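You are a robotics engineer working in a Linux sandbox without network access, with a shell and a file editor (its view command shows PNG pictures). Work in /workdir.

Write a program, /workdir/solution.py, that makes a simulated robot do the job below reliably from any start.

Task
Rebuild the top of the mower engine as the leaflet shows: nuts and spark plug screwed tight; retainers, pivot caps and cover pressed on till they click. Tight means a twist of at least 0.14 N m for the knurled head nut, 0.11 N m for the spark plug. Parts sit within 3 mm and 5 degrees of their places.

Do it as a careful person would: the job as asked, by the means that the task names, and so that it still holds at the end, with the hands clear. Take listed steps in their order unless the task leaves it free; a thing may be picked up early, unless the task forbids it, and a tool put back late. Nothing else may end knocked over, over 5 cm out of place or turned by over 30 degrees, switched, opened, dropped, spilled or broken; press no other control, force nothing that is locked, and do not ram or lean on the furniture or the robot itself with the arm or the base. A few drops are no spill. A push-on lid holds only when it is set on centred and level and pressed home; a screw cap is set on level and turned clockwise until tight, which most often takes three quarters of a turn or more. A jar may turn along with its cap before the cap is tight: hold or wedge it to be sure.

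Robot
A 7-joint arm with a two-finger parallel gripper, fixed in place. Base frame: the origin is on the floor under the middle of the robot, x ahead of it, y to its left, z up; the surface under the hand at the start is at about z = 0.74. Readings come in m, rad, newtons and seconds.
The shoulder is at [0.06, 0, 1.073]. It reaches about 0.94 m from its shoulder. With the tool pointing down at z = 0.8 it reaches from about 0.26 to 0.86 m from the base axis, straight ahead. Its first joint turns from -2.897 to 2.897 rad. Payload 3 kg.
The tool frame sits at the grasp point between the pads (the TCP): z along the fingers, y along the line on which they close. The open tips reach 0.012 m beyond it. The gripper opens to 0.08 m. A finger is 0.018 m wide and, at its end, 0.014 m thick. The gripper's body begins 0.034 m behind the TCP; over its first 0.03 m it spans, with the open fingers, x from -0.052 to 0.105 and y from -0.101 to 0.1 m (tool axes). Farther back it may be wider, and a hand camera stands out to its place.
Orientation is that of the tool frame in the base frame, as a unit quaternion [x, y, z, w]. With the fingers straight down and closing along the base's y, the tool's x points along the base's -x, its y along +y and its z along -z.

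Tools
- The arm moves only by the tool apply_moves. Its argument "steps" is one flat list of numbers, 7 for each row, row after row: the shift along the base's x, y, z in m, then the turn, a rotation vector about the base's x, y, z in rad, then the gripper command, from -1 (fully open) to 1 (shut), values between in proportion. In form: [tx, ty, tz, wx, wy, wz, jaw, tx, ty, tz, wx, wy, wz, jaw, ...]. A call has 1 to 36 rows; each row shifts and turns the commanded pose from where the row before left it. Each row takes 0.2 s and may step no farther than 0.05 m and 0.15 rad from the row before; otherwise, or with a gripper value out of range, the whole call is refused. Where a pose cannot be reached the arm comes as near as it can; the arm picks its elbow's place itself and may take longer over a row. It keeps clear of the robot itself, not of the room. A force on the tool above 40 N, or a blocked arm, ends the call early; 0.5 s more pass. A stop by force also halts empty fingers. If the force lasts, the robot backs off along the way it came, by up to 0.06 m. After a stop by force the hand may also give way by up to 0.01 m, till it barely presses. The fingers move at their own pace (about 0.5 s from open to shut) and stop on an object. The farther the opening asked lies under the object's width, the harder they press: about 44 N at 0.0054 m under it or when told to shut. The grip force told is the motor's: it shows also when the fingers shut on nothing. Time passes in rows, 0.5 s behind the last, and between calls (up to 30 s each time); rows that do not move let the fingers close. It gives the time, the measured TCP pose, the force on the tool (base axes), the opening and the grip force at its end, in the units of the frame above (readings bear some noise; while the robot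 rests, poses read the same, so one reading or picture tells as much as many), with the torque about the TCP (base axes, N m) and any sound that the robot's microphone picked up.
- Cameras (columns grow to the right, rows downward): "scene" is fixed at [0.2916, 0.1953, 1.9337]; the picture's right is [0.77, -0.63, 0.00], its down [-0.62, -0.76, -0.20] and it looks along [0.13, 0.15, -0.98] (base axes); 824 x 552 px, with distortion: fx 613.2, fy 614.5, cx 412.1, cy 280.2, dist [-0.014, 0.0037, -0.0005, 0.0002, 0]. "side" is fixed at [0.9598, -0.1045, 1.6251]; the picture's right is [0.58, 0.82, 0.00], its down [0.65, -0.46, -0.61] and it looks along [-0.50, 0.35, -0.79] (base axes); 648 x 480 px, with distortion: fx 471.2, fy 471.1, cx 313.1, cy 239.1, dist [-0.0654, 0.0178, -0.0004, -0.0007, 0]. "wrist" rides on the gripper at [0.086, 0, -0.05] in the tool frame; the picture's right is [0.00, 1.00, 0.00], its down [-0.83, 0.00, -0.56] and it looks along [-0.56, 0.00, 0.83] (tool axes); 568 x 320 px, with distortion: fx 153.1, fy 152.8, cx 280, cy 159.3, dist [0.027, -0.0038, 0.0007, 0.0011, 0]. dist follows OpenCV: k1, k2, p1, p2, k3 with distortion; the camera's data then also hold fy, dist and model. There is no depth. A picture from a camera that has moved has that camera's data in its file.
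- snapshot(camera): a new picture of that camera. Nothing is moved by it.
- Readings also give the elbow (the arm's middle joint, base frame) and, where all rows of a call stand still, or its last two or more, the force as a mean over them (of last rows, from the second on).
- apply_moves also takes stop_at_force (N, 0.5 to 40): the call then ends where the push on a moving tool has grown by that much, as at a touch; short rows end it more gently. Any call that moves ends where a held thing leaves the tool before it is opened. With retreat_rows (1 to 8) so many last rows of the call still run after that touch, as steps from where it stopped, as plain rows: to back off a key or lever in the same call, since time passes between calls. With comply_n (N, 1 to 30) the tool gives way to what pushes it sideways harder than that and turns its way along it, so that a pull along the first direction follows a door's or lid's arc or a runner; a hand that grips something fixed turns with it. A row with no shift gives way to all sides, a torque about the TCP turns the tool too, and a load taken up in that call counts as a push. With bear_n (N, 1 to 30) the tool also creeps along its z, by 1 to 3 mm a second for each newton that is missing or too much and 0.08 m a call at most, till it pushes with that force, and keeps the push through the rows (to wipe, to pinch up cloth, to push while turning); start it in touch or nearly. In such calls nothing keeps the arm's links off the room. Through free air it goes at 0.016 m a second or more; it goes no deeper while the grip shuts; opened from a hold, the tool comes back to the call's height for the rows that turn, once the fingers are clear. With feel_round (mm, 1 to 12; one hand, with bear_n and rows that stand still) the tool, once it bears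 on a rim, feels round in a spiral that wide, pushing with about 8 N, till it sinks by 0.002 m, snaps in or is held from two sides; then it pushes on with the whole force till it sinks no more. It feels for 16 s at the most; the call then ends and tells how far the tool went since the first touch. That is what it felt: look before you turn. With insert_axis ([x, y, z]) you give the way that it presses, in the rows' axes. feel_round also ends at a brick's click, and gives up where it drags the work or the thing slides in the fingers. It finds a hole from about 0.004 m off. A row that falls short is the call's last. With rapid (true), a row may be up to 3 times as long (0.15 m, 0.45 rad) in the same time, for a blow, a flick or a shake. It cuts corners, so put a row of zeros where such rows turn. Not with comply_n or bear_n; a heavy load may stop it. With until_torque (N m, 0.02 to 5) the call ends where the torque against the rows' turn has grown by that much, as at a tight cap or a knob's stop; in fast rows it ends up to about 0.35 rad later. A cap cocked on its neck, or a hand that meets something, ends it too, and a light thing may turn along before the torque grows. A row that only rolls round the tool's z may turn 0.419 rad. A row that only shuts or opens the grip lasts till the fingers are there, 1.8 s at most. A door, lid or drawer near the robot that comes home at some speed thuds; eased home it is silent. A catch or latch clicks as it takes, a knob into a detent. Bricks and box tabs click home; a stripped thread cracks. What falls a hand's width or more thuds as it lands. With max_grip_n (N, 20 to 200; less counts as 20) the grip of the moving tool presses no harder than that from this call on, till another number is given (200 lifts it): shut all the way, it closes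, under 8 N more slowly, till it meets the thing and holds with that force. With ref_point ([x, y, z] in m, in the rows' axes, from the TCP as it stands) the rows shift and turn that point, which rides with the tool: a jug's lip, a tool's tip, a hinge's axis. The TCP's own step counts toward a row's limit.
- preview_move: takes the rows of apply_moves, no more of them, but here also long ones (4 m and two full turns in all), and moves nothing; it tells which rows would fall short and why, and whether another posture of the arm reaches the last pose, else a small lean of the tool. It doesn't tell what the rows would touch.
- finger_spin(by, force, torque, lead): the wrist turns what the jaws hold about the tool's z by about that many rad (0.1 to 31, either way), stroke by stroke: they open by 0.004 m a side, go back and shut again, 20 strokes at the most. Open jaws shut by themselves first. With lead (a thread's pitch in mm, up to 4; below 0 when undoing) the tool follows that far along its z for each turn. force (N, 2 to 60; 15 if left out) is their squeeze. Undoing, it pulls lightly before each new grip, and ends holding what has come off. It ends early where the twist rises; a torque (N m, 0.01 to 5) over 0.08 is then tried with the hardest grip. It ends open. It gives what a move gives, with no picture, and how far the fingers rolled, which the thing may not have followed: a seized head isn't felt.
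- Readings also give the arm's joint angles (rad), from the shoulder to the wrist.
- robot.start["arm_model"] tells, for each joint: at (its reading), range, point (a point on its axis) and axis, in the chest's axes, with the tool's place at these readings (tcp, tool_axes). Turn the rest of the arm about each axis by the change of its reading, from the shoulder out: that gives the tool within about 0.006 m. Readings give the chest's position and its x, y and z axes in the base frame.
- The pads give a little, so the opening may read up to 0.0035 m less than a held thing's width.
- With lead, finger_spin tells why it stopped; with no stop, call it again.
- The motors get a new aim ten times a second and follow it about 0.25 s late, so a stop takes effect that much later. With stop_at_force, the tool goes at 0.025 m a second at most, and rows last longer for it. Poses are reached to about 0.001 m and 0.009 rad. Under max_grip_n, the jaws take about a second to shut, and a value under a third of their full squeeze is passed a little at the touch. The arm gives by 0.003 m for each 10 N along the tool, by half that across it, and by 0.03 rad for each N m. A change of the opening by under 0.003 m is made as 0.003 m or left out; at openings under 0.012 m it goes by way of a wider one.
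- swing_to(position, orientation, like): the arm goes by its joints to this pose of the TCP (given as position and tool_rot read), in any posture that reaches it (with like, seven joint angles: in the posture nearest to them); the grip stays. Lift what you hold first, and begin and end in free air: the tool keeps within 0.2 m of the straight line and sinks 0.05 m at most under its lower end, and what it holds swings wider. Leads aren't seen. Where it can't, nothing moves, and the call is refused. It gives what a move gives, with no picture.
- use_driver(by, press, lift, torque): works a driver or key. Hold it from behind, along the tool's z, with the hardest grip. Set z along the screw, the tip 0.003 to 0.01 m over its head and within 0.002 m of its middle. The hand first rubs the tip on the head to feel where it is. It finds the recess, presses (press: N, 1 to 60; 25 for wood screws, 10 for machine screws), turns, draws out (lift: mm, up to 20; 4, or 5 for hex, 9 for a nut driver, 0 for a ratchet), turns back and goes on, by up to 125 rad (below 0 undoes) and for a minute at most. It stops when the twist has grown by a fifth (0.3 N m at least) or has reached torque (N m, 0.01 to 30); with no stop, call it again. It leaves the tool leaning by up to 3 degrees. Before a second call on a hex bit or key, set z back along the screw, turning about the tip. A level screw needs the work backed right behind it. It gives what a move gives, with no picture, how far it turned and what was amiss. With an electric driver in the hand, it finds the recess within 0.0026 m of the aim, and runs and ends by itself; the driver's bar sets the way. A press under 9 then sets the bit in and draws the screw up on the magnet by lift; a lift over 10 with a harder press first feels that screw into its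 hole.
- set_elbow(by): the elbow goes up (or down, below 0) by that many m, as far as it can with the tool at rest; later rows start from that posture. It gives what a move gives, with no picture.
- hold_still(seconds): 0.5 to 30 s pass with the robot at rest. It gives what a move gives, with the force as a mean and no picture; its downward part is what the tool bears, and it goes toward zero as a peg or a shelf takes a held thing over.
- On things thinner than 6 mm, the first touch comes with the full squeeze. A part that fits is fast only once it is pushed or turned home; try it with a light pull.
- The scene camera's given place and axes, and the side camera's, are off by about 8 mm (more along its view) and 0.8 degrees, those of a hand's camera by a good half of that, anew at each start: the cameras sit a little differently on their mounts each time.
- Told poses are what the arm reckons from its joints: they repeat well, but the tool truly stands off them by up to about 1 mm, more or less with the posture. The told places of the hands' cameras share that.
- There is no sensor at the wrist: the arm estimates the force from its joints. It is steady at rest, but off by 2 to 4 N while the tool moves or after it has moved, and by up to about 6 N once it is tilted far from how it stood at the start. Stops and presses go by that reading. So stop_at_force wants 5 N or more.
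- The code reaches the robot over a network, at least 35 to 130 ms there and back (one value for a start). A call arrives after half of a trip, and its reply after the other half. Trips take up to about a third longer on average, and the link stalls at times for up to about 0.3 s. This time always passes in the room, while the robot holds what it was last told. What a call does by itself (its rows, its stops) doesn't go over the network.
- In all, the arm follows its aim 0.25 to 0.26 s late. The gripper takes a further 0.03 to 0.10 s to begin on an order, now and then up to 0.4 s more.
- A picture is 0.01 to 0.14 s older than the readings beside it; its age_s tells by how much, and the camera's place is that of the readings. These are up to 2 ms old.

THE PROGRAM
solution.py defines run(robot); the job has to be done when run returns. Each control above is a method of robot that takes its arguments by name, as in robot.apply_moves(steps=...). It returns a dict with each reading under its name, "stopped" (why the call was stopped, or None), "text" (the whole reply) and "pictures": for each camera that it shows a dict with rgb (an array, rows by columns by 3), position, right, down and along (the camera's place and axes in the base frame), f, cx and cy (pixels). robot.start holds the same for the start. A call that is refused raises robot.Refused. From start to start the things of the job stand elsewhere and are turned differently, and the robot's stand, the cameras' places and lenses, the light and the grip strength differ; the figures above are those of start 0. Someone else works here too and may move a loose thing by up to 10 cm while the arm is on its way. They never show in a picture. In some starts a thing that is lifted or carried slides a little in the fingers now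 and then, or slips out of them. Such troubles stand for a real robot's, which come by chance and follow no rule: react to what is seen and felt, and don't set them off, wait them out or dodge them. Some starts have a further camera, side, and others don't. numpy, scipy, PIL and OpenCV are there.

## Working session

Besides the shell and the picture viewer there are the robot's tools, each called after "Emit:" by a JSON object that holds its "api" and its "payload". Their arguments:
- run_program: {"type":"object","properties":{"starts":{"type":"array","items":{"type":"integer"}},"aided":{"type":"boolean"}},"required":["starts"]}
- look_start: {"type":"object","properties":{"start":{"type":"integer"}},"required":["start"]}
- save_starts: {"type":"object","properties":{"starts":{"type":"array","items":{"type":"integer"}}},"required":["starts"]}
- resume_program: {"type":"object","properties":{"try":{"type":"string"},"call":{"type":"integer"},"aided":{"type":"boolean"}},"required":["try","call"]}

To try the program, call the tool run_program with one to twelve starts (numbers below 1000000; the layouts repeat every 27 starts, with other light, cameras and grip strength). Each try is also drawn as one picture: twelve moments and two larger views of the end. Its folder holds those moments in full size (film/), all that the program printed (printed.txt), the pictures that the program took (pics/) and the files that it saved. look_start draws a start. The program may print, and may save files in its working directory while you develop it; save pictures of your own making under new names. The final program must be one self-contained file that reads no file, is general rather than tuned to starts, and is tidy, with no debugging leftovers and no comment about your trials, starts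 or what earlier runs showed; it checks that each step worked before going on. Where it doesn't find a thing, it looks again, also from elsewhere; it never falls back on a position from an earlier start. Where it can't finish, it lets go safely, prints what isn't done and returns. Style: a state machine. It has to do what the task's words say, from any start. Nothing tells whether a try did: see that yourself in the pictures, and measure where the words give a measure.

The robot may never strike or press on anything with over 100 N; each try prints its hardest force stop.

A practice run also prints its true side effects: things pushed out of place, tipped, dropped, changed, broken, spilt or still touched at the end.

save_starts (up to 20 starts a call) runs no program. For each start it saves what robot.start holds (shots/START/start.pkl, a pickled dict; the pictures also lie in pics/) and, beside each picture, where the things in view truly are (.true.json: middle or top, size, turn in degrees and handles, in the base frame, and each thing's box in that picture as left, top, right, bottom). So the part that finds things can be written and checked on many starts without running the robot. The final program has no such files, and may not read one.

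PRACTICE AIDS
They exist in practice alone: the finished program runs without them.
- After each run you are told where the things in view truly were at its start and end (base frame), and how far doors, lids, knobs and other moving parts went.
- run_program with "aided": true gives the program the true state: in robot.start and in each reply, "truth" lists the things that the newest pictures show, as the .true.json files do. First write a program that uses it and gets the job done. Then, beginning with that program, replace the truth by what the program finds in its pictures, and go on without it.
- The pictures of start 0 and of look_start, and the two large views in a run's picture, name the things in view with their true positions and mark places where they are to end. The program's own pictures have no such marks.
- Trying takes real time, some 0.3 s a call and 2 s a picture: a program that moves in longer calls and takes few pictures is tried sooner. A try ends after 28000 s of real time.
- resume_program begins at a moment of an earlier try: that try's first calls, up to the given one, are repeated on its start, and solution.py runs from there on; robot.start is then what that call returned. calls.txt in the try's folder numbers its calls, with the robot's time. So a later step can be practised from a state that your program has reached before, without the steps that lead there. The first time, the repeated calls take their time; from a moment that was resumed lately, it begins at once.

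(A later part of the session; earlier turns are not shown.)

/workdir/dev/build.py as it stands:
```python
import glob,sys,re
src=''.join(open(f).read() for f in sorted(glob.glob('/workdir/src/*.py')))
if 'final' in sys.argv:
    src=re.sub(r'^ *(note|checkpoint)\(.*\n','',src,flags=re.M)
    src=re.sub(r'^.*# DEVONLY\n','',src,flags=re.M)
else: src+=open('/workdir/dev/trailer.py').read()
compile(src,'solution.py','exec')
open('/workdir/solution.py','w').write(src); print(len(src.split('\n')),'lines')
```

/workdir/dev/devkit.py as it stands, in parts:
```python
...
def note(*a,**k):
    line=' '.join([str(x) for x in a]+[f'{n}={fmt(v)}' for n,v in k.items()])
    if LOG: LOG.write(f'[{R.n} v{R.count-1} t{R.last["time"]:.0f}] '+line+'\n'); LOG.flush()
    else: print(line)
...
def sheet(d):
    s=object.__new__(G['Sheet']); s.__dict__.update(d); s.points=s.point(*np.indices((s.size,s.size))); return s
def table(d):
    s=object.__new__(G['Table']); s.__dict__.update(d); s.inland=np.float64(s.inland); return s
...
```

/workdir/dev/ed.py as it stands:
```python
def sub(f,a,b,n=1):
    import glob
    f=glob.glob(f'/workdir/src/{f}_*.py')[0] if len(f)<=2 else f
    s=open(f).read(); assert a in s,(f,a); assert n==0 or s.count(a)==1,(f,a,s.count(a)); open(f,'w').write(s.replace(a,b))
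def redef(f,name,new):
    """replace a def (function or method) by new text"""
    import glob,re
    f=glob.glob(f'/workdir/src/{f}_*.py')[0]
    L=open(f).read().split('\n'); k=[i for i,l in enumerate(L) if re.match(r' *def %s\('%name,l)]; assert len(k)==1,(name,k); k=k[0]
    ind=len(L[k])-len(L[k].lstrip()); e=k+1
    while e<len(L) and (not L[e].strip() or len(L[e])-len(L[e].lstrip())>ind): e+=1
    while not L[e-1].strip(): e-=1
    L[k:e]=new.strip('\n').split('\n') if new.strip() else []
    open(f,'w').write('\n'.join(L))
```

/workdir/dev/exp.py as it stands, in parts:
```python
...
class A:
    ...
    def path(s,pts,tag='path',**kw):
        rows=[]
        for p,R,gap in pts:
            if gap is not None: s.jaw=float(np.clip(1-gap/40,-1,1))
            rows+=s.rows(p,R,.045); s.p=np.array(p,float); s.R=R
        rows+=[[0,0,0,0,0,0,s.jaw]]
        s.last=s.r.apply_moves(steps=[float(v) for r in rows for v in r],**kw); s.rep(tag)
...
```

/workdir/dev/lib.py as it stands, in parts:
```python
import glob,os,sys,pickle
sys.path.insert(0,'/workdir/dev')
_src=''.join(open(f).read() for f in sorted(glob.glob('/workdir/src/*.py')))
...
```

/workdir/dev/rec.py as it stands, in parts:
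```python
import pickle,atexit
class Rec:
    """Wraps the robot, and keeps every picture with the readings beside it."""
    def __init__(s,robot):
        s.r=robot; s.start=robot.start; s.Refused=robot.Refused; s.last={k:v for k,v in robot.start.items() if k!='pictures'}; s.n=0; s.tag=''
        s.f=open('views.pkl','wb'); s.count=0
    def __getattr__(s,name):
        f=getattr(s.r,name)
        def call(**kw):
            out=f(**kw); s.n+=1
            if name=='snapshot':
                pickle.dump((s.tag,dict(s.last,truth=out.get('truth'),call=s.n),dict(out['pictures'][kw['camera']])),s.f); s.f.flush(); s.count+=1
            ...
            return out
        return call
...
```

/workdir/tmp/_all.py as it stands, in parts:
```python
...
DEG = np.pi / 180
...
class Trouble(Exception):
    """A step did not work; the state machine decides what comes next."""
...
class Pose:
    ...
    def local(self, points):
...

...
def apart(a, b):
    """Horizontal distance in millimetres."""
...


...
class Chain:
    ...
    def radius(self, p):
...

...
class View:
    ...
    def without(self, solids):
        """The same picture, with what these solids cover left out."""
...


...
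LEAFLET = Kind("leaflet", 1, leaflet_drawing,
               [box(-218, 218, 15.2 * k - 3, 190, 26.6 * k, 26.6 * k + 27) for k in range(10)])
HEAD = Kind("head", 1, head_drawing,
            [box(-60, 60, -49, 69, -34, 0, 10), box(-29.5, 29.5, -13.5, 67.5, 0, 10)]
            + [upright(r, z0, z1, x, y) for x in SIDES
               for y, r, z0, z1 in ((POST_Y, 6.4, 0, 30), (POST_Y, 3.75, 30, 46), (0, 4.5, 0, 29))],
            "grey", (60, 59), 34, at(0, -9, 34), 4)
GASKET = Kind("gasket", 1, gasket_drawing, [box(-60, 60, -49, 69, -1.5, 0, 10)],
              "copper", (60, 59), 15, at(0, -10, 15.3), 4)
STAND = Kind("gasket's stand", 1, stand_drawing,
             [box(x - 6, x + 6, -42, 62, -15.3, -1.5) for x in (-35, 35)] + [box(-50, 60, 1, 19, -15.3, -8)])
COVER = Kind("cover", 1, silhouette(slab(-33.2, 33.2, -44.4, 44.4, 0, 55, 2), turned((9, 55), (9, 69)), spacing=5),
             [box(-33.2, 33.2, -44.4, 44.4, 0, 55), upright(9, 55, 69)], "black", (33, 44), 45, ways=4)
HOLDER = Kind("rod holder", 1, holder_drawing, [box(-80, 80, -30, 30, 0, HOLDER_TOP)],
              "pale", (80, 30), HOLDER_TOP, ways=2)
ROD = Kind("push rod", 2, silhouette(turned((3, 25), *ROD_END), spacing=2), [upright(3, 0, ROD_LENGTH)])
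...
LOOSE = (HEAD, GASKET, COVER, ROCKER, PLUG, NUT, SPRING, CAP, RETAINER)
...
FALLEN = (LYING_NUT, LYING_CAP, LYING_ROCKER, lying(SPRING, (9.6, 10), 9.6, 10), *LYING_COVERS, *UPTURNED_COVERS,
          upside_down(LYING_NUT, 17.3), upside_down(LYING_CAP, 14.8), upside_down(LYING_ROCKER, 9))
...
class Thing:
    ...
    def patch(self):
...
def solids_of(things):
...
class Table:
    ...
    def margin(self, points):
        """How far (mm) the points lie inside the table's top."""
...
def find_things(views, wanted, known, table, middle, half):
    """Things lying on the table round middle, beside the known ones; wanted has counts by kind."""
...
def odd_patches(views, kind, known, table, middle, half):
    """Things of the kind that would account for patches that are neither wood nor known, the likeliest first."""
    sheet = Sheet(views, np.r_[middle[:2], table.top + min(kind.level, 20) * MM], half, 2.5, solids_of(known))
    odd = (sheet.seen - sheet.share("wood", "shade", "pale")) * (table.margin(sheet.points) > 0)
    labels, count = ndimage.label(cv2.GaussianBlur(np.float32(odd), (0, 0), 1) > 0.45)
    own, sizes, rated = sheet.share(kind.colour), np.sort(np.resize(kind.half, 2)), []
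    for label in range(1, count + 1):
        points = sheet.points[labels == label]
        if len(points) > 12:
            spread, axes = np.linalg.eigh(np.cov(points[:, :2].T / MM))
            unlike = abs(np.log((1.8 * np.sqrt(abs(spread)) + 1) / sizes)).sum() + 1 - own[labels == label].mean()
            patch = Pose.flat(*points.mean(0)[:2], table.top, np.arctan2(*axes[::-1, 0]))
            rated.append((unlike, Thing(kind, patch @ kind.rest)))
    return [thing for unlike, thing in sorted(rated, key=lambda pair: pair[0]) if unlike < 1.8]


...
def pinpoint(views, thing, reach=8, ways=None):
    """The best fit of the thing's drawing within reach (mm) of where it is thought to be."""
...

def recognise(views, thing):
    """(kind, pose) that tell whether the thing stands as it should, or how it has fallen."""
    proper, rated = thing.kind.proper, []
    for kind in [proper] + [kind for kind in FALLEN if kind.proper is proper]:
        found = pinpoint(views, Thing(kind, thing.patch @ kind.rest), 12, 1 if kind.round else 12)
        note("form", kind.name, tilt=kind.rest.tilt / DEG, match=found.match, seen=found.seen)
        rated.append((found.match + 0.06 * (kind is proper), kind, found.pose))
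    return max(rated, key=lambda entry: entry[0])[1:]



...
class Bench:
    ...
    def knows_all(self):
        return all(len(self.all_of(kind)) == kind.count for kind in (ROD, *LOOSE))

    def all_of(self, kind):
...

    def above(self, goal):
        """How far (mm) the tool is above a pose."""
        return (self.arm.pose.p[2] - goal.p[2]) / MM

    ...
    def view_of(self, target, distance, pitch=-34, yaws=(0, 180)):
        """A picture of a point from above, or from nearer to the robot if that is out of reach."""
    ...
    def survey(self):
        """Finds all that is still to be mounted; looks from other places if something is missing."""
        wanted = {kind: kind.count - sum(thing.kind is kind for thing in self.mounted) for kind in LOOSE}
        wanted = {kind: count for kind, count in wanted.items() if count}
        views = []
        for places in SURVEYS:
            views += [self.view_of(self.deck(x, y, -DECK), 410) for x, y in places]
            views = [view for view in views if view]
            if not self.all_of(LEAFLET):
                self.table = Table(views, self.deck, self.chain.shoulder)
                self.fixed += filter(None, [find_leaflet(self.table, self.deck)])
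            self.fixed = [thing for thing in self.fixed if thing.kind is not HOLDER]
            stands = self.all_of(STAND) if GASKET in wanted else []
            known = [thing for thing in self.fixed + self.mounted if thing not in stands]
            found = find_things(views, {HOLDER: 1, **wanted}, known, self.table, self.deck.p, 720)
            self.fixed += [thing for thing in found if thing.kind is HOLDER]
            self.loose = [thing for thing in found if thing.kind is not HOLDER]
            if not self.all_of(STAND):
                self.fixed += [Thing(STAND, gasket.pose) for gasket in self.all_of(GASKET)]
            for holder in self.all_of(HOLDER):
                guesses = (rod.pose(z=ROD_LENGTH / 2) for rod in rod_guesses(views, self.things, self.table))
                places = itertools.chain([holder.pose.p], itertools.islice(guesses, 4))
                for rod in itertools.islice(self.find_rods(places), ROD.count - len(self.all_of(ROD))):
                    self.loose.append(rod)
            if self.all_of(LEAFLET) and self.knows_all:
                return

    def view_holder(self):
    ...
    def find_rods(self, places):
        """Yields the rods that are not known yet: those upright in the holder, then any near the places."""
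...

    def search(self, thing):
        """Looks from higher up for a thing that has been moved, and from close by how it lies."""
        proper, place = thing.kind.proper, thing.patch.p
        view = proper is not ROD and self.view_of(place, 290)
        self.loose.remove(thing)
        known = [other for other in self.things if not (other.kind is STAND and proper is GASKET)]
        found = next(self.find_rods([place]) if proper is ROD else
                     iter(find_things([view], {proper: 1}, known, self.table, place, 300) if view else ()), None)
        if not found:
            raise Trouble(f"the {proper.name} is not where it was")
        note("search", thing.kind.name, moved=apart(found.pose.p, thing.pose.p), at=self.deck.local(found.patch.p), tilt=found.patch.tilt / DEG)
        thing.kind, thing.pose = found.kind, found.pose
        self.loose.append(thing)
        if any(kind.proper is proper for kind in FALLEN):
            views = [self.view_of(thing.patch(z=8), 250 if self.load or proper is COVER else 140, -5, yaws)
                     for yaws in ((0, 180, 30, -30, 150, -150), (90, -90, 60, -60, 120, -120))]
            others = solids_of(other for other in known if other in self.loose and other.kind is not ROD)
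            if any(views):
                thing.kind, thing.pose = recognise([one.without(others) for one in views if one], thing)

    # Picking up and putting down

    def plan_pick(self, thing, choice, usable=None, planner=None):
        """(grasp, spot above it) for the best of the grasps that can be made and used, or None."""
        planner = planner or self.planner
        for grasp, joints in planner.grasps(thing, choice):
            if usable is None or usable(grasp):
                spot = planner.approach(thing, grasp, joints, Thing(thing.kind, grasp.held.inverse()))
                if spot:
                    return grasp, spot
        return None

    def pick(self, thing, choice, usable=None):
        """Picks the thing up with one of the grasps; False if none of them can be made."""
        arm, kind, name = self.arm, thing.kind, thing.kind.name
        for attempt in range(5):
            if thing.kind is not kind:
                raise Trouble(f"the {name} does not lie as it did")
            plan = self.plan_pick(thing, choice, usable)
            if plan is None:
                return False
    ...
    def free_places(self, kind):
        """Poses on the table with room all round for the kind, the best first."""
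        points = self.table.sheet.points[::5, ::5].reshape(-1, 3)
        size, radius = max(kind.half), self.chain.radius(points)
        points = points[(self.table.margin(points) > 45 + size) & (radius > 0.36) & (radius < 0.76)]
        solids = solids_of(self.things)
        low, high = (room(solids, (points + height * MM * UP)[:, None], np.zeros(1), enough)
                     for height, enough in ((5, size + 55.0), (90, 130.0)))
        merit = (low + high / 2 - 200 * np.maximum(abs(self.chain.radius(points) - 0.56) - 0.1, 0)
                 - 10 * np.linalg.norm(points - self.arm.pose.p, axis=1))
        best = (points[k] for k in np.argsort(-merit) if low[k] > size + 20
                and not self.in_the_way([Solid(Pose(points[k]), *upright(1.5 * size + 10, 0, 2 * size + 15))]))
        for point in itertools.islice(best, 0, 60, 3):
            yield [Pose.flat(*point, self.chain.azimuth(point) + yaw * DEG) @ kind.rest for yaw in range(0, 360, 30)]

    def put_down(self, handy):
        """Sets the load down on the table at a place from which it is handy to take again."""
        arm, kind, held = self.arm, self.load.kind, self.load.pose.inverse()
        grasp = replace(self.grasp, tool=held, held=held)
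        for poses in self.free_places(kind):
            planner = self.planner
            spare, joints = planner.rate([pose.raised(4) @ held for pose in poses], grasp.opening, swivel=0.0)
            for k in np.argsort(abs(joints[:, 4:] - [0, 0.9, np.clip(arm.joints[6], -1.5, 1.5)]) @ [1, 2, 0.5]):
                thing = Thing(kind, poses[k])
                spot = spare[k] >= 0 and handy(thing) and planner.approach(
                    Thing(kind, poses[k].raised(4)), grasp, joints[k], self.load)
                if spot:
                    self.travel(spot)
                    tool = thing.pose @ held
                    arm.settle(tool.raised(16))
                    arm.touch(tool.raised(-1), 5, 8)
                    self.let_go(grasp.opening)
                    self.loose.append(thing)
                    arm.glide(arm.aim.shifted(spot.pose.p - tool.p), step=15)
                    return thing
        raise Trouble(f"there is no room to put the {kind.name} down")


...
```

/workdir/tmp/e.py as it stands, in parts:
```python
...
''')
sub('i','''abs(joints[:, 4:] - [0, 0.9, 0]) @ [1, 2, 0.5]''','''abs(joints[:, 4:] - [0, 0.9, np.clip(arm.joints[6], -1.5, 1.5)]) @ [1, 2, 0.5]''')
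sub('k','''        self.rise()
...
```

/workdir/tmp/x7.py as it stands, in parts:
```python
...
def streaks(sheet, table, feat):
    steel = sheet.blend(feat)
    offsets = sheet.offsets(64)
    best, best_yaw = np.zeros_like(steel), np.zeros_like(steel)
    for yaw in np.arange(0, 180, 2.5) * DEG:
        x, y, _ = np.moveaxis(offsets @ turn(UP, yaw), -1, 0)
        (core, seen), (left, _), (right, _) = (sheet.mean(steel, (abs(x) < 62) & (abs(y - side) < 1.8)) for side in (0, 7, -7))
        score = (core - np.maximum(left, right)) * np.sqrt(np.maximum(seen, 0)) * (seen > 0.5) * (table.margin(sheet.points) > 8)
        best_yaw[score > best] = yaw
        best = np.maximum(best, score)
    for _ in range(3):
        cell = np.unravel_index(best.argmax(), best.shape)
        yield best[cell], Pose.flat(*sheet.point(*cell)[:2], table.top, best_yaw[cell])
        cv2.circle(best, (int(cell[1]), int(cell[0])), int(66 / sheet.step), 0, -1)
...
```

View /workdir/tmp/a.png

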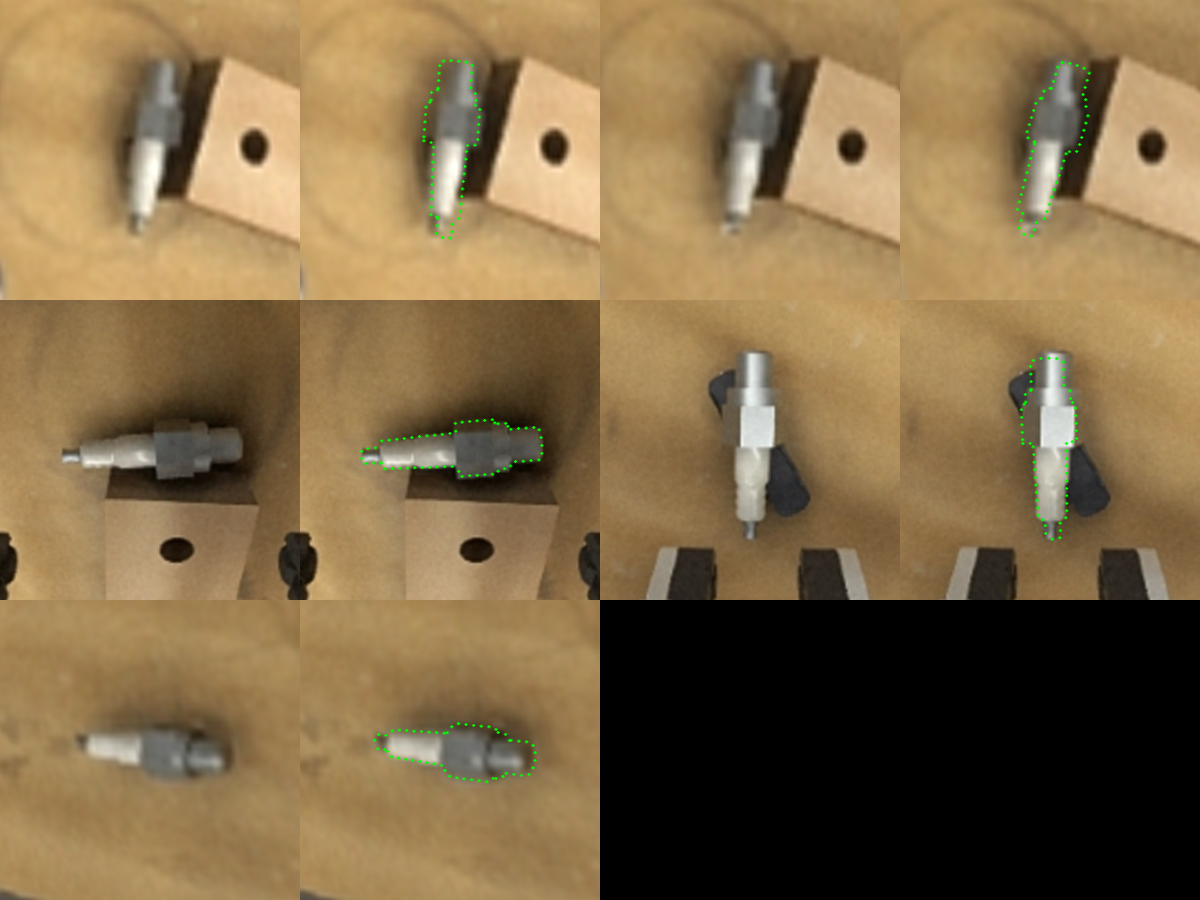

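```bash
cd /workdir && grep -n "head" runs/065_start110/notes.txt | cut -c1-170 | head -40; cat src/h_plan.py
```

```text
11:[62 v15 t120] relocate head at=(-176.6,-104.3,-126.0)
12:[66 v16 t129] sight head match=0.71 seen=1.00 share=0.81 moved=2.2
13:[71 v16 t137] grip head gap=59.9 force=35.6 miss=(-0.16,-0.00,0.10) cost=0.00
49:[159 v26 t318] == PREPARE head cpu=21.0 wall=222.4
51:[172 v26 t342] == FETCH head cpu=22.8 wall=234.2
52:[176 v27 t354] sight head match=0.13 seen=1.00 share=0.17 moved=4.4
53:[180 v28 t362] search head moved=90.8 at=(564.8,-25.5,-160.0) tilt=0.00
54:[180 v28 t362] relocate head at=(571.2,-31.9,-126.0)
55:[182 v29 t364] search head moved=0.85 at=(565.7,-25.6,-160.0) tilt=0.00
56:[182 v29 t364] bred head spare=-99.0 q4=0.71 swivel=-0.80 n=0
57:[182 v29 t364] bred head spare=-99.0 q4=0.71 swivel=-0.80 n=0
58:[182 v29 t364] bred head spare=-99.0 q4=0.71 swivel=-0.80 n=0
59:[182 v29 t364] bred head spare=-99.0 q4=0.71 swivel=-0.80 n=0
60:[182 v29 t364] TROUBLE the head cannot be reached 
61:[182 v29 t364] == RECOVER head cpu=32.8 wall=260.6
63:[183 v29 t376] == PREPARE head cpu=32.8 wall=263.3
64:[183 v29 t376] == FETCH head cpu=34.5 wall=268.0
65:[183 v29 t376] relocate head at=(572.0,-32.1,-126.0)
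66:[185 v30 t379] search head moved=0.62 at=(565.7,-26.3,-160.0) tilt=0.00
67:[185 v30 t379] bred head spare=-99.0 q4=0.72 swivel=-0.80 n=0
68:[185 v30 t379] bred head spare=-99.0 q4=0.72 swivel=-0.80 n=0
69:[185 v30 t379] bred head spare=-99.0 q4=0.72 swivel=-0.80 n=0
70:[185 v30 t379] bred head spare=-99.0 q4=0.72 swivel=-0.80 n=0
71:[185 v30 t379] TROUBLE the head cannot be reached 
72:[185 v30 t379] == RECOVER head cpu=43.7 wall=281.1
74:[186 v30 t391] == PREPARE head cpu=43.7 wall=283.7
75:[186 v30 t391] == FETCH head cpu=45.2 wall=285.2
76:[186 v30 t391] relocate head at=(572.0,-32.7,-126.0)
77:[188 v31 t394] search head moved=0.16 at=(565.6,-26.1,-160.0) tilt=0.00
78:[188 v31 t394] bred head spare=-99.0 q4=0.71 swivel=-0.80 n=0
79:[188 v31 t394] bred head spare=-99.0 q4=0.71 swivel=-0.80 n=0
80:[188 v31 t394] bred head spare=-99.0 q4=0.71 swivel=-0.80 n=0
81:[188 v31 t394] bred head spare=-99.0 q4=0.71 swivel=-0.80 n=0
82:[188 v31 t394] TROUBLE the head cannot be reached 
83:[188 v31 t394] == RECOVER head cpu=54.3 wall=296.0
85:[189 v31 t407] == SURVEY head cpu=54.3 wall=299.0
94:[261 v49 t565] == PREPARE head cpu=80.8 wall=381.9
95:[261 v49 t565] == FETCH head cpu=82.2 wall=383.4
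96:[261 v49 t565] relocate head at=(574.1,-31.7,-126.0)
97:[265 v50 t576] search head moved=2.2 at=(565.6,-25.7,-160.0) tilt=0.00
# ------------------------------------------------------------------------------------------------
# Grasps
# ------------------------------------------------------------------------------------------------

@dataclass(eq=False)
class Grasp:
    tool: Pose          # the tool in the thing's frame before the jaws close ...
    held: Pose          # ... and after they have pulled the thing straight
    width: float
    opening: float
    cost: float = 0.0


@dataclass
class Seat:
    """A place where the jaws can close on a thing, in the frame of its patch on the table."""
    width: float
    tips: float         # height of the finger tips, and the highest that still gives a hold
    highest: float
    yaws: tuple
    ys: tuple = (0,)
    spare: float = 9.0
    skew: float = 0.0   # degrees by which the closing jaws may turn the thing
    cost: float = 0.0
    floor: float = 0.0  # height of what lies under the finger tips
    x: float = 0.0

    def grasp(self, kind, y, yaw, pitch, skew=0.0, roll=0.0, aside=0.0, spare=None, along=None):
        opening = min(self.width / np.cos(skew) + 18 * abs(np.tan(skew)) + (spare or self.spare), 80)
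        along = np.clip(pitch / (6 * DEG), -3.5, 3.5) if along is None else along
        height = max(self.tips, self.floor + 2 + (9 - along * np.sign(pitch)) * np.sin(abs(pitch))
                     + (opening / 2 + 14 + abs(aside)) * np.sin(abs(roll)))
        if height + self.width / 2 * np.sin(abs(roll)) > self.highest:
            return None
        frame = kind.rest.inverse() @ at(self.x, y, height)
        held = frame @ at(R=pointing(yaw, pitch)) @ at(-along, 0, -12)
        tool = (frame @ at(R=pointing(yaw + skew, pitch) @ turn([1, 0, 0], roll))
                @ at(-along, aside, -12))
        return Grasp(tool, held, self.width, opening,
                     self.cost + (abs(pitch) / 2 + abs(skew) / 3 + abs(roll)) / DEG + abs(y - self.ys[0]) / 3)


ANY_YAW, ACROSS, ALONG = tuple(range(0, 360, 15)), (90, 270), (0, 180)
SEATS = {
    HEAD: [Seat(59, 35.5, 40, ACROSS, (1,), 15, floor=33.7)],
    COVER: [Seat(66.4, 38, 45, ACROSS, (0,), 14), Seat(18, 58, 63, ANY_YAW, (0,), 14, 8, 10, 55)],
    ROCKER: [Seat(16, 2, 7, ACROSS, (0, -12, 12, -23, 23), skew=40),
             Seat(66, 2, 7, ALONG, spare=14, skew=14, cost=10)],
    PLUG: [Seat(13, 3, 8.5, ACROSS, (-10, -20, -30, 33), 11, 35, 10), Seat(23, 3, 8.5, ACROSS, (12,), 9, 30, 10),
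           Seat(70, 3, 8.5, ALONG, spare=10, cost=30)],
    ROD: [Seat(6, ROD_LENGTH - 14, ROD_LENGTH, ACROSS, spare=14),
          Seat(6, ROD_LENGTH - 14, ROD_LENGTH, ANY_YAW, spare=14, cost=15)],
    LYING_ROD: [Seat(6, 1.8, 5, ACROSS, (0, -25, 25, -50, 50), 14, 25, floor=-0.2)],
    NUT: [Seat(18, 6, 13, ANY_YAW, spare=10)],
    SPRING: [Seat(20, 11, 14, ANY_YAW)],
    RETAINER: [Seat(20, 2, 5.8, ANY_YAW)],
    CAP: [Seat(14.6, 7.5, 12, ANY_YAW)],
}
SEATS |= {kind: [Seat(2 * kind.half[0], 3, 8, ANY_YAW if kind.round else ACROSS, spare=12, skew=10),
                 Seat(2 * kind.half[-1], 3, 8, ALONG, spare=12, skew=10, cost=10)] for kind in FALLEN}
SEATS |= {kind: [Seat(55, top - 12, top - 5, ALONG, spare=16)] for kind, top in zip(LYING_COVERS, (88.8, 66.4))}
SEATS |= {kind: [Seat(2.8, 54, 58, ACROSS, (5,), 18, x=side * (kind.half[0] - 1.4)) for side in (1, -1)]
          for kind in UPTURNED_COVERS}


def plain_grasps(kind, seats=None, pitches=(0, -10, 10, -20, 18, -30, -40)):
    grasps = [seat.grasp(kind, y, yaw * DEG, pitch * DEG) for seat in seats or SEATS[kind]
              for y in seat.ys for yaw in seat.yaws for pitch in pitches]
    return [grasp for grasp in grasps if grasp]


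def mounting_grasps(kind):
    """The holds from which a thing can be put in its place."""
    if kind is PLUG:
        tools = [PLUG.rest.inverse() @ at(0, -13, 16.5, pointing(-90 * DEG, -pitch * DEG)) for pitch in (35, 42, 28)]
        return [Grasp(tool, tool, 13, 24, 7 * k) for k, tool in enumerate(tools)]
    if kind is ROD:
        return plain_grasps(kind)
    return plain_grasps(kind, [replace(SEATS[kind][0], ys=SEATS[kind][0].ys[:1])], (0,))


def tipping_grasps(kind):
    """The holds from which a fallen thing can be tipped so far that it falls into its next rest."""
    if kind is LYING_ROD:
        seat, = SEATS[kind]
        holds = [seat.grasp(kind, y, 90 * DEG, pitch * DEG, along=0) for y in (-48, -35) for pitch in (0, 10, 18)]
        ends = [kind.rest.inverse().moved(yaw=yaw) @ kind.rest for yaw in (0, np.pi)]
        return [replace(hold, tool=end @ hold.tool, cost=3 * k) for k, hold in enumerate(holds) if hold for end in ends]
    if kind in LYING_COVERS:
        knob = Seat(18, kind.rest.p[2] / MM - 8, 45, ACROSS, spare=14)
        return [knob.grasp(kind, -34, 270 * DEG, pitch * DEG, along=0) for pitch in (-48, -55)]
    if kind in UPTURNED_COVERS:
        return [wall.grasp(kind, *wall.ys, 90 * DEG, kind.rest.tilt - pitch * DEG, along=0)
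                for wall in SEATS[kind] for pitch in (140, 133)]
    held = kind.righted.rest.inverse() @ at(0, 0, 18, pointing(270 * DEG, 25 * DEG))
    width, ahead = 2 * kind.half[0], 4 if kind.proper.round and not kind.round else 2
    yaws = ANY_YAW if kind.round else ACROSS if kind.righted.righted else (270,)
    return [Grasp(kind.rest.inverse() @ at(z=16.5).moved(yaw=yaw * DEG) @ at(ahead, R=pointing(0, pitch * DEG)),
                  held, width, min(width + 12, 80), pitch + 42) for yaw in yaws for pitch in (-42, -37)]


def makeshift_grasp(kind, genes):
    """A skewed, leant and lopsided hold from nine numbers between 0 and 1; None if it is no hold."""
    seat = SEATS[kind][int(genes[0] * len(SEATS[kind]))]
    pitch, skew, roll, aside, spare, along = 2 * genes[3:9] - 1
    spare = 5.5 + abs(spare) * (seat.spare - 5.5)
    yaw = 360 * genes[2] if kind.round else seat.yaws[int(genes[2] * len(seat.yaws))]
    return seat.grasp(kind, seat.ys[int(genes[1] * len(seat.ys))], yaw * DEG, (40 * pitch - 12) * DEG,
                      skew * seat.skew * DEG, roll * 16 * DEG * (kind.proper not in (HEAD, COVER)),
                      aside * (spare / 2 - 1.5), spare, 4 * along)


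def load_balls(thing):
    """Balls that cover a thing, in the frame in which its pose is given."""
    points = []
    for low, high, radius in thing.kind.boxes:
        ticks = [np.unique(np.linspace(a, b, int((b - a) / 16) + 2)) for a, b in zip(low, high)]
        points.append(lattice(*ticks, 0)[:, :3])
        points += [ring(*corner, radius, 6) for corner in lattice(*[t[[0, -1]] for t in ticks[:2]], ticks[2], 0)[:, :3]]
    points = np.unique(np.vstack(points), axis=0)
    return np.c_[thing.pose.points(points) / MM, np.full(len(points), 4.0)]


# ------------------------------------------------------------------------------------------------
# Planning
# ------------------------------------------------------------------------------------------------

@dataclass
class Spot:
    """A tool pose with its posture, and the way from there up to where the arm can swing freely."""
    pose: Pose
    joints: np.ndarray
    way: list
    top_joints: np.ndarray


class Planner:
    """Knows where everything stands and finds ways for the arm that keep clear of it."""

    HOVER = 50.0
    MOST_TWIST = 1.25   # of the upper arm, in a posture that is chosen freely
    SWIVELS = (0.0, 0.45, -0.45, 0.8, -0.8)

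    def __init__(self, chain, table, things, care=6.0):
        self.chain, self.table, self.things = chain, table, things
        self.care = care    # the room that the hand's body is given; the arm gets twice as much
        foot = Pose(np.r_[chain.shoulder[:2], table])
        self.body = [Solid(foot, *upright(100, -100, 220)), Solid(foot, *upright(130, 220, 420))]

    def rate(self, poses, gap, but=(), load=None, seed=None, swivel=None):
        """The room (mm) to spare at each tool pose, below 0 if there is none, and the postures."""
        solids = solids_of(thing for thing in self.things if thing not in but)
        balls = np.array([hand_balls(one, self.care) for one in np.atleast_1d(gap)])
        if load is not None:
            balls = np.concatenate([balls, load_balls(load)[None]], 1)
        radii = balls[0, :, 3]
        centres = (np.array([pose.p for pose in poses])[:, None]
                   + balls[..., :3] @ np.array([pose.R.T for pose in poses]) * MM)
        spare = room(solids + self.body, centres, radii)
        spare[((centres[..., 2] - self.table) / MM - radii).min(1) < -0.5] = -99
        q, some = np.zeros((len(poses), 7)), np.flatnonzero(spare > -10)
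        if len(some):
            seed = None if seed is None else np.broadcast_to(seed, q.shape)[some]
            swivel = None if swivel is None else np.broadcast_to(swivel, len(q))[some]
            q[some], good = self.chain.solve([poses[k] for k in some], swivel, seed)
            good &= abs(q[some, 2]) < (self.MOST_TWIST if seed is None else np.pi)
            centres, radii = self.chain.arm_balls(q[some])
            radii = radii + 2 * self.care
            good &= ((centres[..., 2] - self.table) / MM - radii).min(1) > 0
            spare[some] = np.where(good, np.minimum(spare[some], room(solids, centres, radii)), -99)
        return spare, q

    def passes(self, start, joints, poses, gap, but=(), load=None, margin=0.0):
        """The posture at the end of straight lines through the poses, or None if they are barred."""
        path = [start]
        for pose in poses:
            path += between(path[-1], pose, 12, 0.1)
        rolls = np.cumsum([0] + [rotvec(a.R.T @ b.R)[2] for a, b in zip(path, path[1:])])
        spare, q = self.rate(path, gap, but, load, joints + np.outer(rolls, np.eye(7)[6]))
        smooth = abs(np.diff(q, axis=0)).max() < 0.5
        least = min(max(spare[0], -8) - 0.5, max(spare[-1] - 0.5, 0), margin)
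        return q[-1] if smooth and spare[1:].min() >= least else None

    def way_up(self, pose, joints, gap, load=None):
        """A Spot for the pose, or None if there is no way from it up above everything."""
        balls = np.vstack([hand_balls(gap, self.care)] + ([] if load is None else [load_balls(load)]))
        azimuth, radius = self.chain.azimuth(pose.p), self.chain.radius(pose.p)
        lean = rotvec(pose.R @ pointing(bearing(pose.R)).T)
        tops = []
        for aside, wanted, upright_share in itertools.product(
                (0, 0.25, -0.25), (np.clip(radius, 0.38, 0.7), 0.62, 0.48), (0, 1)):
            R = turn(UP, aside) @ turn(lean, -upright_share) @ pose.R
            height = self.table + (320 - ((balls[:, :3] @ R[2]) - balls[:, 3]).min()) * MM
            tops.append(Pose(np.r_[self.chain.shoulder[:2], max(height, pose.p[2])]
                             + wanted * heading(azimuth + aside), R))
        spare, _ = self.rate(tops, gap, (), load, joints)
        tops = [top for top, free in zip(tops, spare) if free > 0][:8]
        for shift in (0 * UP, 50 * UP, -50 * pose.R[:, 2], 120 * UP, -120 * pose.R[:, 2], 220 * UP):
            first = pose.shifted(shift * MM)
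            halfway = self.passes(pose, joints, [first], gap, (), load)
            for top in tops if halfway is not None else ():
                end = self.passes(first, halfway, [top], gap, (), load)
                if end is not None and abs(end[2]) < max(1.4, abs(joints[2]) + 0.2):
                    return Spot(pose, joints, [first, top], end)
        return None

    def first(self, poses, gap, load=None, suits=None):
        """The Spot of the first of the tool poses that has room and whose posture suits, or None."""
        for swivel in self.SWIVELS:
            spare, q = self.rate(poses, gap, (), load, swivel=swivel)
            for k in np.flatnonzero(spare >= 0)[:24]:
                spot = (suits is None or suits(poses[k], q[k])) and self.way_up(poses[k], q[k], gap, load)
                if spot:
                    return spot
        return None

    def grasps(self, thing, choice, but=()):
        """(grasp, posture) for those of the grasps that have room, the most promising first."""
        for swivel in self.SWIVELS:
            spare, q = self.rate([thing.pose @ grasp.tool for grasp in choice],
                                 [grasp.opening for grasp in choice], (thing, *but), swivel=swivel)
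            cost = ([grasp.cost for grasp in choice] + 10 * np.maximum(abs(q[:, 6]) - 2.2, 0)
                    + 30 * np.maximum(1.0 - q[:, 3], 0) + 70 * np.maximum(q[:, 3] - 2.65, 0)
                    + 40 * np.maximum(0.3 - abs(q[:, 5]), 0) - 12 / self.care * np.minimum(spare, 8))
            yield from [(choice[k], q[k]) for k in np.argsort(cost) if spare[k] >= 0][:10 if swivel else 20]

    def makeshift_grasps(self, thing):
        """Holds for a thing in a tight corner, bred from random ones for the room that they leave."""
        dice, bred = np.random.default_rng(0), []
        brood = dice.random((3000, 10))
        for spread in (0.12, 0.1, 0.07, 0.05, 0.04, 0.03, 0.02, 0):
            grasps = [makeshift_grasp(thing.kind, genes) for genes in brood]
            brood, grasps = brood[[bool(grasp) for grasp in grasps]], list(filter(None, grasps))
            swivels = np.take(self.SWIVELS, np.int32(brood[:, 9] * len(self.SWIVELS)))
            spare, q = self.rate([thing.pose @ grasp.tool for grasp in grasps],
                                 [grasp.opening for grasp in grasps], (thing,), swivel=swivels)
            merit = np.minimum(spare, 5) - [0.03 * grasp.cost for grasp in grasps] - 10 * np.maximum(0.8 - q[:, 3], 0)
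            best = np.argsort(-merit)[:40]
            bred += [grasps[k] for k in best if spare[k] >= 0]
            brood = np.clip(brood[np.tile(best, 12)] + spread * dice.normal(size=(480, 10)), 0, 0.999)
            note("bred", thing.kind.name, spare=spare[best[0]], q4=q[best[0], 3], swivel=swivels[best[0]], n=len(bred)) if not spread else None
        return bred

    def approach(self, thing, grasp, joints, load=None):
        """The Spot from which the tool goes straight to the grasp and comes back, or None."""
        tool = thing.pose @ grasp.tool
        inward = -heading(self.chain.azimuth(tool.p))
        emptied = Planner(self.chain, self.table, [other for other in self.things if other is not thing], self.care)
        for back in (-tool.R[:, 2], UP, unit(UP + 0.5 * inward), unit(UP - 0.5 * inward)):
            hover = tool.shifted(back * self.HOVER * MM)
            there = self.passes(tool, joints, [hover], grasp.opening, (thing,))
            if there is not None:
                spot = emptied.way_up(hover, there, grasp.opening, load)
                if spot and self.passes(hover, there, spot.way, grasp.opening) is not None:
                    return spot
        return None
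```

```bash
cd /workdir && sed -n 95,172p src/jr_rods.py
```

```text
            shaft = np.outer(np.arange(0, ROD_LENGTH, 3), slant[:, 2]) * MM
            free = room(thing.solids, track[:, None] + shaft, np.array([3.0]))
            start, end = track[np.argmax(free < 5)], track[np.argmax(free <= max(free.min(), 0))] + STROKE * MM * way
            if free[0] > 5 and room(others, np.linspace(start, end, 8)[:, None] + shaft, np.array([3.0])).min() > 2:
                strokes |= {Pose(start, slant @ turn(UP, yaw)) @ at(z=-3) @ held: (start, end) for yaw in yaws}
        if not strokes:
            return None
        pushed = [tool.shifted(end - start) for tool, (start, end) in strokes.items()]
        spare = np.minimum(*(planner.rate(tools, 6, swivel=0.0)[0] for tools in (list(strokes), pushed)))
        tops = {tool.raised(self.HOVER): ends for (tool, ends), free in zip(strokes.items(), spare) if free > 2}

        def suits(top, joints):
            down, shift = top.raised(-self.HOVER), np.subtract(*tops[top][::-1])
            return planner.passes(top, joints, [down, down.shifted(shift), top.shifted(shift)], 6) is not None

        spot = tops and planner.first(list(tops), 6, load, suits)
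        return (spot, *tops[spot.pose]) if spot else None

    def best_stroke(self, thing, course, load):
        """(plan, pose of the thing afterwards) for the push that takes its front end farthest, or None."""
        kind, others = thing.kind, solids_of(other for other in self.things if other is not thing)
        ends = np.outer([1, -1], np.eye(3)[np.argmax(kind.half)]) * 0.85 * max(kind.half) * (not kind.round)

        def effort(push):
            there = Thing(kind, push[2])
            free = room(others, load_balls(there)[None, :, :3] * MM, np.zeros(1), 4.0)[0]
            return course(there.patch.points(ends)).min() - free / 2

        for point, way, after in sorted(pushes(thing), key=effort)[:8]:
            plan = self.plan_stroke(thing, point, way, load)
            if plan:
                return plan, after
        return None

    def push(self, thing, plan, after):
        """Gives the thing one stroke with the held rod, and finds it again."""
        arm, (spot, start, end) = self.arm, plan
        self.travel(spot)
        tool = arm.aim.shifted(start - (arm.aim @ self.load.pose)(z=3))
        arm.settle(tool.raised(self.HOVER))
        if arm.touch(tool, 5, 10):
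            note("rake touch", above=self.above(tool))
            if self.above(tool) > 6:
                raise Trouble(f"the push rod met something beside the {thing.kind.name}")
            tool = tool.raised(self.above(tool) + 1)
        arm.settle(tool)
        arm.touch(tool.shifted(end - start), 7)
        clear = arm.aim.shifted(4 * MM * unit(start - end))
        arm.glide(clear, clear.raised(self.HOVER), step=12)
        was = thing.patch  # DEVONLY
        thing.pose = after
        found = pinpoint([self.view_near(thing)], thing, 14, 1 if thing.kind.round else 12)
        note("pushed", lean=(arm.pose @ self.load.pose).tilt / DEG, way=unit(end - start) @ self.deck.R, match=found.match, seen=found.seen, at=self.deck.local(Thing(thing.kind, found.pose).patch.p)[:2], moved=(Thing(thing.kind, found.pose).patch.p - was.p) @ self.deck.R / MM, turned=wrap(Thing(thing.kind, found.pose).patch.yaw - was.yaw, np.pi) / DEG, want=wrap(thing.patch.yaw - was.yaw) / DEG)
        if found.match > 0.55 and found.seen > 0.5:
            thing.pose = found.pose
        else:
            self.search(thing)

    def rake(self, thing):
        """Pushes a small thing out of its corner with one of the rods; False if that cannot be done."""
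        rods = [rod for rod in self.loose if rod.kind is ROD]
        course = rods and thing.kind not in (HEAD, COVER, ROD) and self.course(thing)
        choices = (plain_grasps(ROD, pitches=(pitch,)) for pitch in (-20, -30, -10, 0) if course)
        if not any(self.pick(rod, grasps) for grasps in choices
                   if self.best_stroke(thing, course, Thing(ROD, grasps[0].held.inverse())) for rod in rods):
            return False
        self.measure_rod(self.arm.look(), 0.9)
        for _ in range(30):
            stroke = self.best_stroke(thing, course, self.load)
            if stroke is None:
                break
            self.push(thing, *stroke)
            if self.plan_pick(thing, plain_grasps(thing.kind), planner=self.open_bench()):
                break
        self.put_down(None)
        return True
```

```bash
cd /workdir && cat > tmp/e13.py <<'EOF'
import sys; sys.path.insert(0,'/workdir/dev')
from ed import *
sub('f','(table.margin(sheet.points) > 0)\n    labels','(table.margin(sheet.points) > 8)\n    labels')
redef('f','recognise','''
def recognise(views, thing):
    """(rating, the thing as it is seen): whether it stands as it should, or how it has fallen."""
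    proper, rated = thing.kind.proper, []
    for kind in [proper] + [kind for kind in FALLEN if kind.proper is proper]:
        found = pinpoint(views, Thing(kind, thing.patch @ kind.rest), 12, 1 if kind.round else 12)
        note("form", kind.name, tilt=kind.rest.tilt / DEG, match=found.match, seen=found.seen)
        rated.append((found.match + 0.06 * (kind is proper) - max(0.4 - found.seen, 0), Thing(kind, found.pose)))
    return max(rated, key=lambda pair: pair[0])
''')
sub('i','''            self.loose = [thing for thing in found if thing.kind is not HOLDER]
''','''            earlier, self.loose = self.loose, [thing for thing in found if thing.kind is not HOLDER]
            for thing in earlier:
                if (thing.kind.proper in wanted and self.lacks(thing.kind.proper)
                        and all(apart(thing.patch.p, other.patch.p) > 15 for other in found)):
                    self.loose.append(thing)
                    note("kept", thing.kind.name, at=self.deck.local(thing.patch.p))
''')
sub('i','''                for rod in itertools.islice(self.find_rods(places), ROD.count - len(self.all_of(ROD))):
                    self.loose.append(rod)
            if self.all_of(LEAFLET) and self.knows_all:
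                return
''','''                for rod in itertools.islice(self.find_rods(places), self.lacks(ROD)):
                    self.loose.append(rod)
            if self.all_of(LEAFLET) and self.knows_all:
                return
        for kind in [kind for kind in wanted if kind not in (HEAD, GASKET) for _ in range(self.lacks(kind))]:
            guesses = odd_patches(views, kind, self.things, self.table, self.deck.p, 720)
            self.loose += filter(None, [self.examine(guesses, 0.55)])
''')
sub('i','''        return all(len(self.all_of(kind)) == kind.count for kind in (ROD, *LOOSE))
''','''        return not any(self.lacks(kind) for kind in (ROD, *LOOSE))
''')
sub('i','''    def above(self, goal):''','''    def lacks(self, kind):
        """How many of the kind are not accounted for."""
        return max(kind.count - len(self.all_of(kind)), 0)

    def above(self, goal):''')
redef('i','search','''
    def search(self, thing):
        """Looks from higher up for a thing that has been moved, and from close by how it lies."""
        proper, place, found = thing.kind.proper, thing.patch.p, None
        view = proper is not ROD and self.view_of(place, 290)
        self.loose.remove(thing)
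        if proper is ROD:
            found = next(self.find_rods([place]), None)
        elif view:
            known = [other for other in self.things if not (other.kind is STAND and proper is GASKET)]
            likely = find_things([view], {proper: 1}, known, self.table, place, 300)
            if proper in (HEAD, GASKET):
                found = next(iter(likely), None)
            else:
                odd = odd_patches([view], proper, known + likely, self.table, place, 250)
                found = self.examine(likely + odd, -1 if likely else 0.55)
        if not found:
            raise Trouble(f"the {proper.name} is not where it was")
        note("search", thing.kind.name, moved=apart(found.pose.p, thing.pose.p), at=self.deck.local(found.patch.p), tilt=found.patch.tilt / DEG)
        thing.kind, thing.pose = found.kind, found.pose
        self.loose.append(thing)

    def examine(self, guesses, least):
        """The guessed thing that a look from close by bears out best, if its rating is above least."""
        best, others = None, solids_of(other for other in self.loose if other.kind is not ROD)
        for guess in guesses[:3]:
            self.loose.append(guess)
            try:
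                views = [self.view_of(guess.patch(z=8), 250 if self.load or guess.kind is COVER else 140, -5, yaws)
                         for yaws in ((0, 180, 30, -30, 150, -150), (90, -90, 60, -60, 120, -120))]
            finally:
                self.loose.remove(guess)
            views = [view.without(others) for view in views if view]
            rating, thing = recognise(views, guess) if views else (0, guess)
            note("examine", guess.kind.name, rating=rating, at=self.deck.local(thing.patch.p))
            if rating > least:
                best, least = thing, rating
            if rating > 0.62:
                break
        return best
''')
sub('i','''        merit = (low + high / 2 - 200 * np.maximum(abs(self.chain.radius(points) - 0.56) - 0.1, 0)
''','''        merit = (low + high / 2 - np.interp(self.chain.radius(points), [0.36, 0.46, 0.64, 0.76], [20, 0, 0, 90])
''')
sub('i','[0, 0.9, np.clip(arm.joints[6], -1.5, 1.5)]','[0, 0.9, 0]')
EOF
python tmp/e13.py; grep -n "recognise\|knows_all" src/*.py; python dev/build.py; cat > tmp/s4.py <<'EOF'
import sys; sys.path.insert(0,'/workdir/dev')
from lib import *
import glob,os
print([os.path.basename(f) for f in sorted(glob.glob('/workdir/runs/065_start110/ck/*'))][:8])
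f=sorted(glob.glob('/workdir/runs/065_start110/ck/*'))
for r in ('065_start124','065_start116','065_start109'):
    print([os.path.basename(f) for f in sorted(glob.glob(f'/workdir/runs/{r}/ck/*')) if 'SURV' in f or 'RECOV' in f])
EOF
python tmp/s4.py; sed -n 10,18p runs/065_start110/notes.txt | cut -c1-200
```

```text
src/f_find.py:226:def recognise(views, thing):
src/i_bench.py:37:    def knows_all(self):
src/i_bench.py:250:            if self.all_of(LEAFLET) and self.knows_all:
src/i_bench.py:355:            rating, thing = recognise(views, guess) if views else (0, guess)
src/k_job.py:116:        return State.PREPARE if self.knows_all and self.troubles % 3 else State.SURVEY
2980 lines
['0002_LOCATE.pkl', '0030_SURVEY.pkl', '0062_PREPARE.pkl', '0118_FETCH.pkl', '0143_MOUNT.pkl', '0155_CHECK.pkl', '0155_FASTEN.pkl', '0159_PREPARE.pkl']
['0030_SURVEY.pkl', '0537_RECOVER.pkl', '0563_RECOVER.pkl', '0691_RECOVER.pkl', '0692_SURVEY.pkl', '0819_RECOVER.pkl', '0826_RECOVER.pkl', '0837_SURVEY.pkl', '1071_RECOVER.pkl', '1085_SURVEY.pkl', '1365_RECOVER.pkl', '1366_SURVEY.pkl', '1428_RECOVER.pkl', '1429_SURVEY.pkl', '1491_RECOVER.pkl', '1492_SURVEY.pkl', '1554_RECOVER.pkl', '1555_SURVEY.pkl', '1617_RECOVER.pkl', '1618_SURVEY.pkl', '1680_RECOVER.pkl', '1681_SURVEY.pkl', '1743_RECOVER.pkl', '1744_SURVEY.pkl', '1806_RECOVER.pkl', '1807_SURVEY.pkl', '1869_RECOVER.pkl', '1870_SURVEY.pkl']
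['0030_SURVEY.pkl', '0220_RECOVER.pkl', '0916_RECOVER.pkl', '1069_RECOVER.pkl', '1108_RECOVER.pkl', '1109_SURVEY.pkl', '1171_RECOVER.pkl', '1172_SURVEY.pkl', '1234_RECOVER.pkl', '1235_SURVEY.pkl', '1297_RECOVER.pkl', '1298_SURVEY.pkl', '1360_RECOVER.pkl', '1361_SURVEY.pkl', '1423_RECOVER.pkl', '1424_SURVEY.pkl', '1486_RECOVER.pkl', '1487_SURVEY.pkl', '1549_RECOVER.pkl', '1550_SURVEY.pkl']
['0032_SURVEY.pkl', '0096_RECOVER.pkl', '0471_RECOVER.pkl', '1044_RECOVER.pkl', '1089_RECOVER.pkl', '1095_RECOVER.pkl', '1096_SURVEY.pkl', '1170_RECOVER.pkl', '1184_SURVEY.pkl', '1246_RECOVER.pkl', '1247_SURVEY.pkl', '1309_RECOVER.pkl', '1310_SURVEY.pkl', '1372_RECOVER.pkl', '1373_SURVEY.pkl', '1435_RECOVER.pkl', '1436_SURVEY.pkl', '1498_RECOVER.pkl', '1499_SURVEY.pkl']
[62 v15 t120] == PREPARE gasket cpu=16.3 wall=108.6
[62 v15 t120] relocate head at=(-176.6,-104.3,-126.0)
[66 v16 t129] sight head match=0.71 seen=1.00 share=0.81 moved=2.2
[71 v16 t137] grip head gap=59.9 force=35.6 miss=(-0.16,-0.00,0.10) cost=0.00
[72 v16 t139] carry lift=0 far=703.3 got=0
[72 v16 t139] carry lift=45 far=703.3 got=0
[73 v16 t144] over ok=1 far=674.3
[75 v16 t153] arrived off=0.52
[81 v16 t165] relocate cover at=(-398.7,-97.3,-160.0)
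```

```bash
cd /workdir && echo /workdir/runs/065_start109/ck/1247_SURVEY.pkl > tmp/resume.txt
```

```text
(no output)
```

Emit:
{"api": "resume_program", "payload": {"try": "065_start109", "call": 1247, "aided": true}}

```text
start 109: the program ran to its end; ended at 2829 s after 263 calls; force stops 2, the hardest at 40 N; side effects: none; picture: runs/066_start109/film.png
truly, at the start (base frame, m): copper head gasket middle [0.602, 0.422, 0.755], turned -98.0 degrees; cylinder head middle [0.445, 0.407, 0.78], turned -93.0 degrees; push rod middle [0.645, -0.057, 0.808], turned -82.0 degrees; valve spring middle [0.63, -0.195, 0.75], turned 171.0 degrees; rocker arm middle [0.379, 0.65, 0.745], turned -133.0 degrees; push rod middle [0.651, -0.109, 0.808], turned -82.0 degrees; valve spring middle [0.474, -0.031, 0.75], turned -6.0 degrees; rocker arm middle [0.42, 0.261, 0.745], turned 174.0 degrees; knurled head nut middle [0.56, 0.028, 0.749], turned 115.0 degrees; knurled head nut middle [0.552, -0.074, 0.749], turned -113.0 degrees; knurled head nut middle [0.475, -0.227, 0.749], turned -165.0 degrees; knurled head nut middle [0.349, 0.083, 0.749], turned 63.0 degrees; spark plug middle [0.697, 0.106, 0.75], turned 115.0 degrees; spring retainer middle [0.364, 0.142, 0.744], turned 81.0 degrees; spring retainer middle [0.409, 0.097, 0.744], turned 92.0 degrees; red pivot cap middle [0.557, -0.209, 0.748], turned 95.0 degrees
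truly, at the end (base frame, m): copper head gasket middle [0.547, 0.2, 0.901], turned -90.0 degrees; cylinder head middle [0.548, 0.201, 0.942], turned -90.0 degrees; push rod middle [0.592, 0.185, 0.903], turned -91.0 degrees; valve spring middle [0.538, 0.186, 0.945], turned 81.0 degrees; rocker arm middle [0.564, 0.185, 0.971], turned 90.0 degrees; push rod middle [0.592, 0.217, 0.903], turned -90.0 degrees; valve spring middle [0.474, -0.029, 0.75], turned 51.0 degrees; rocker arm middle [0.481, 0.399, 0.748], turned 45.0 degrees; knurled head nut middle [0.504, 0.248, 0.944], turned 46.0 degrees; knurled head nut middle [0.57, 0.248, 0.944], turned 47.0 degrees; knurled head nut middle [0.504, 0.152, 0.944], turned 91.0 degrees; knurled head nut middle [0.57, 0.152, 0.944], turned 42.0 degrees; spark plug middle [0.504, 0.201, 0.958], turned 171.0 degrees; spring retainer middle [0.336, 0.06, 0.744], turned -137.0 degrees; spring retainer middle [0.538, 0.217, 0.96], turned 157.0 degrees; red pivot cap middle [0.557, -0.209, 0.748], turned 95.0 degrees
Trouble: the rocker does not lie as it did.
Trouble: the arm was stopped on its way.
Trouble: the arm was stopped on its way.
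Trouble: the rocker is not where it was.
Trouble: the arm was stopped on its way.
Not done: rocker, pivot cap, pivot cap, cover.
```

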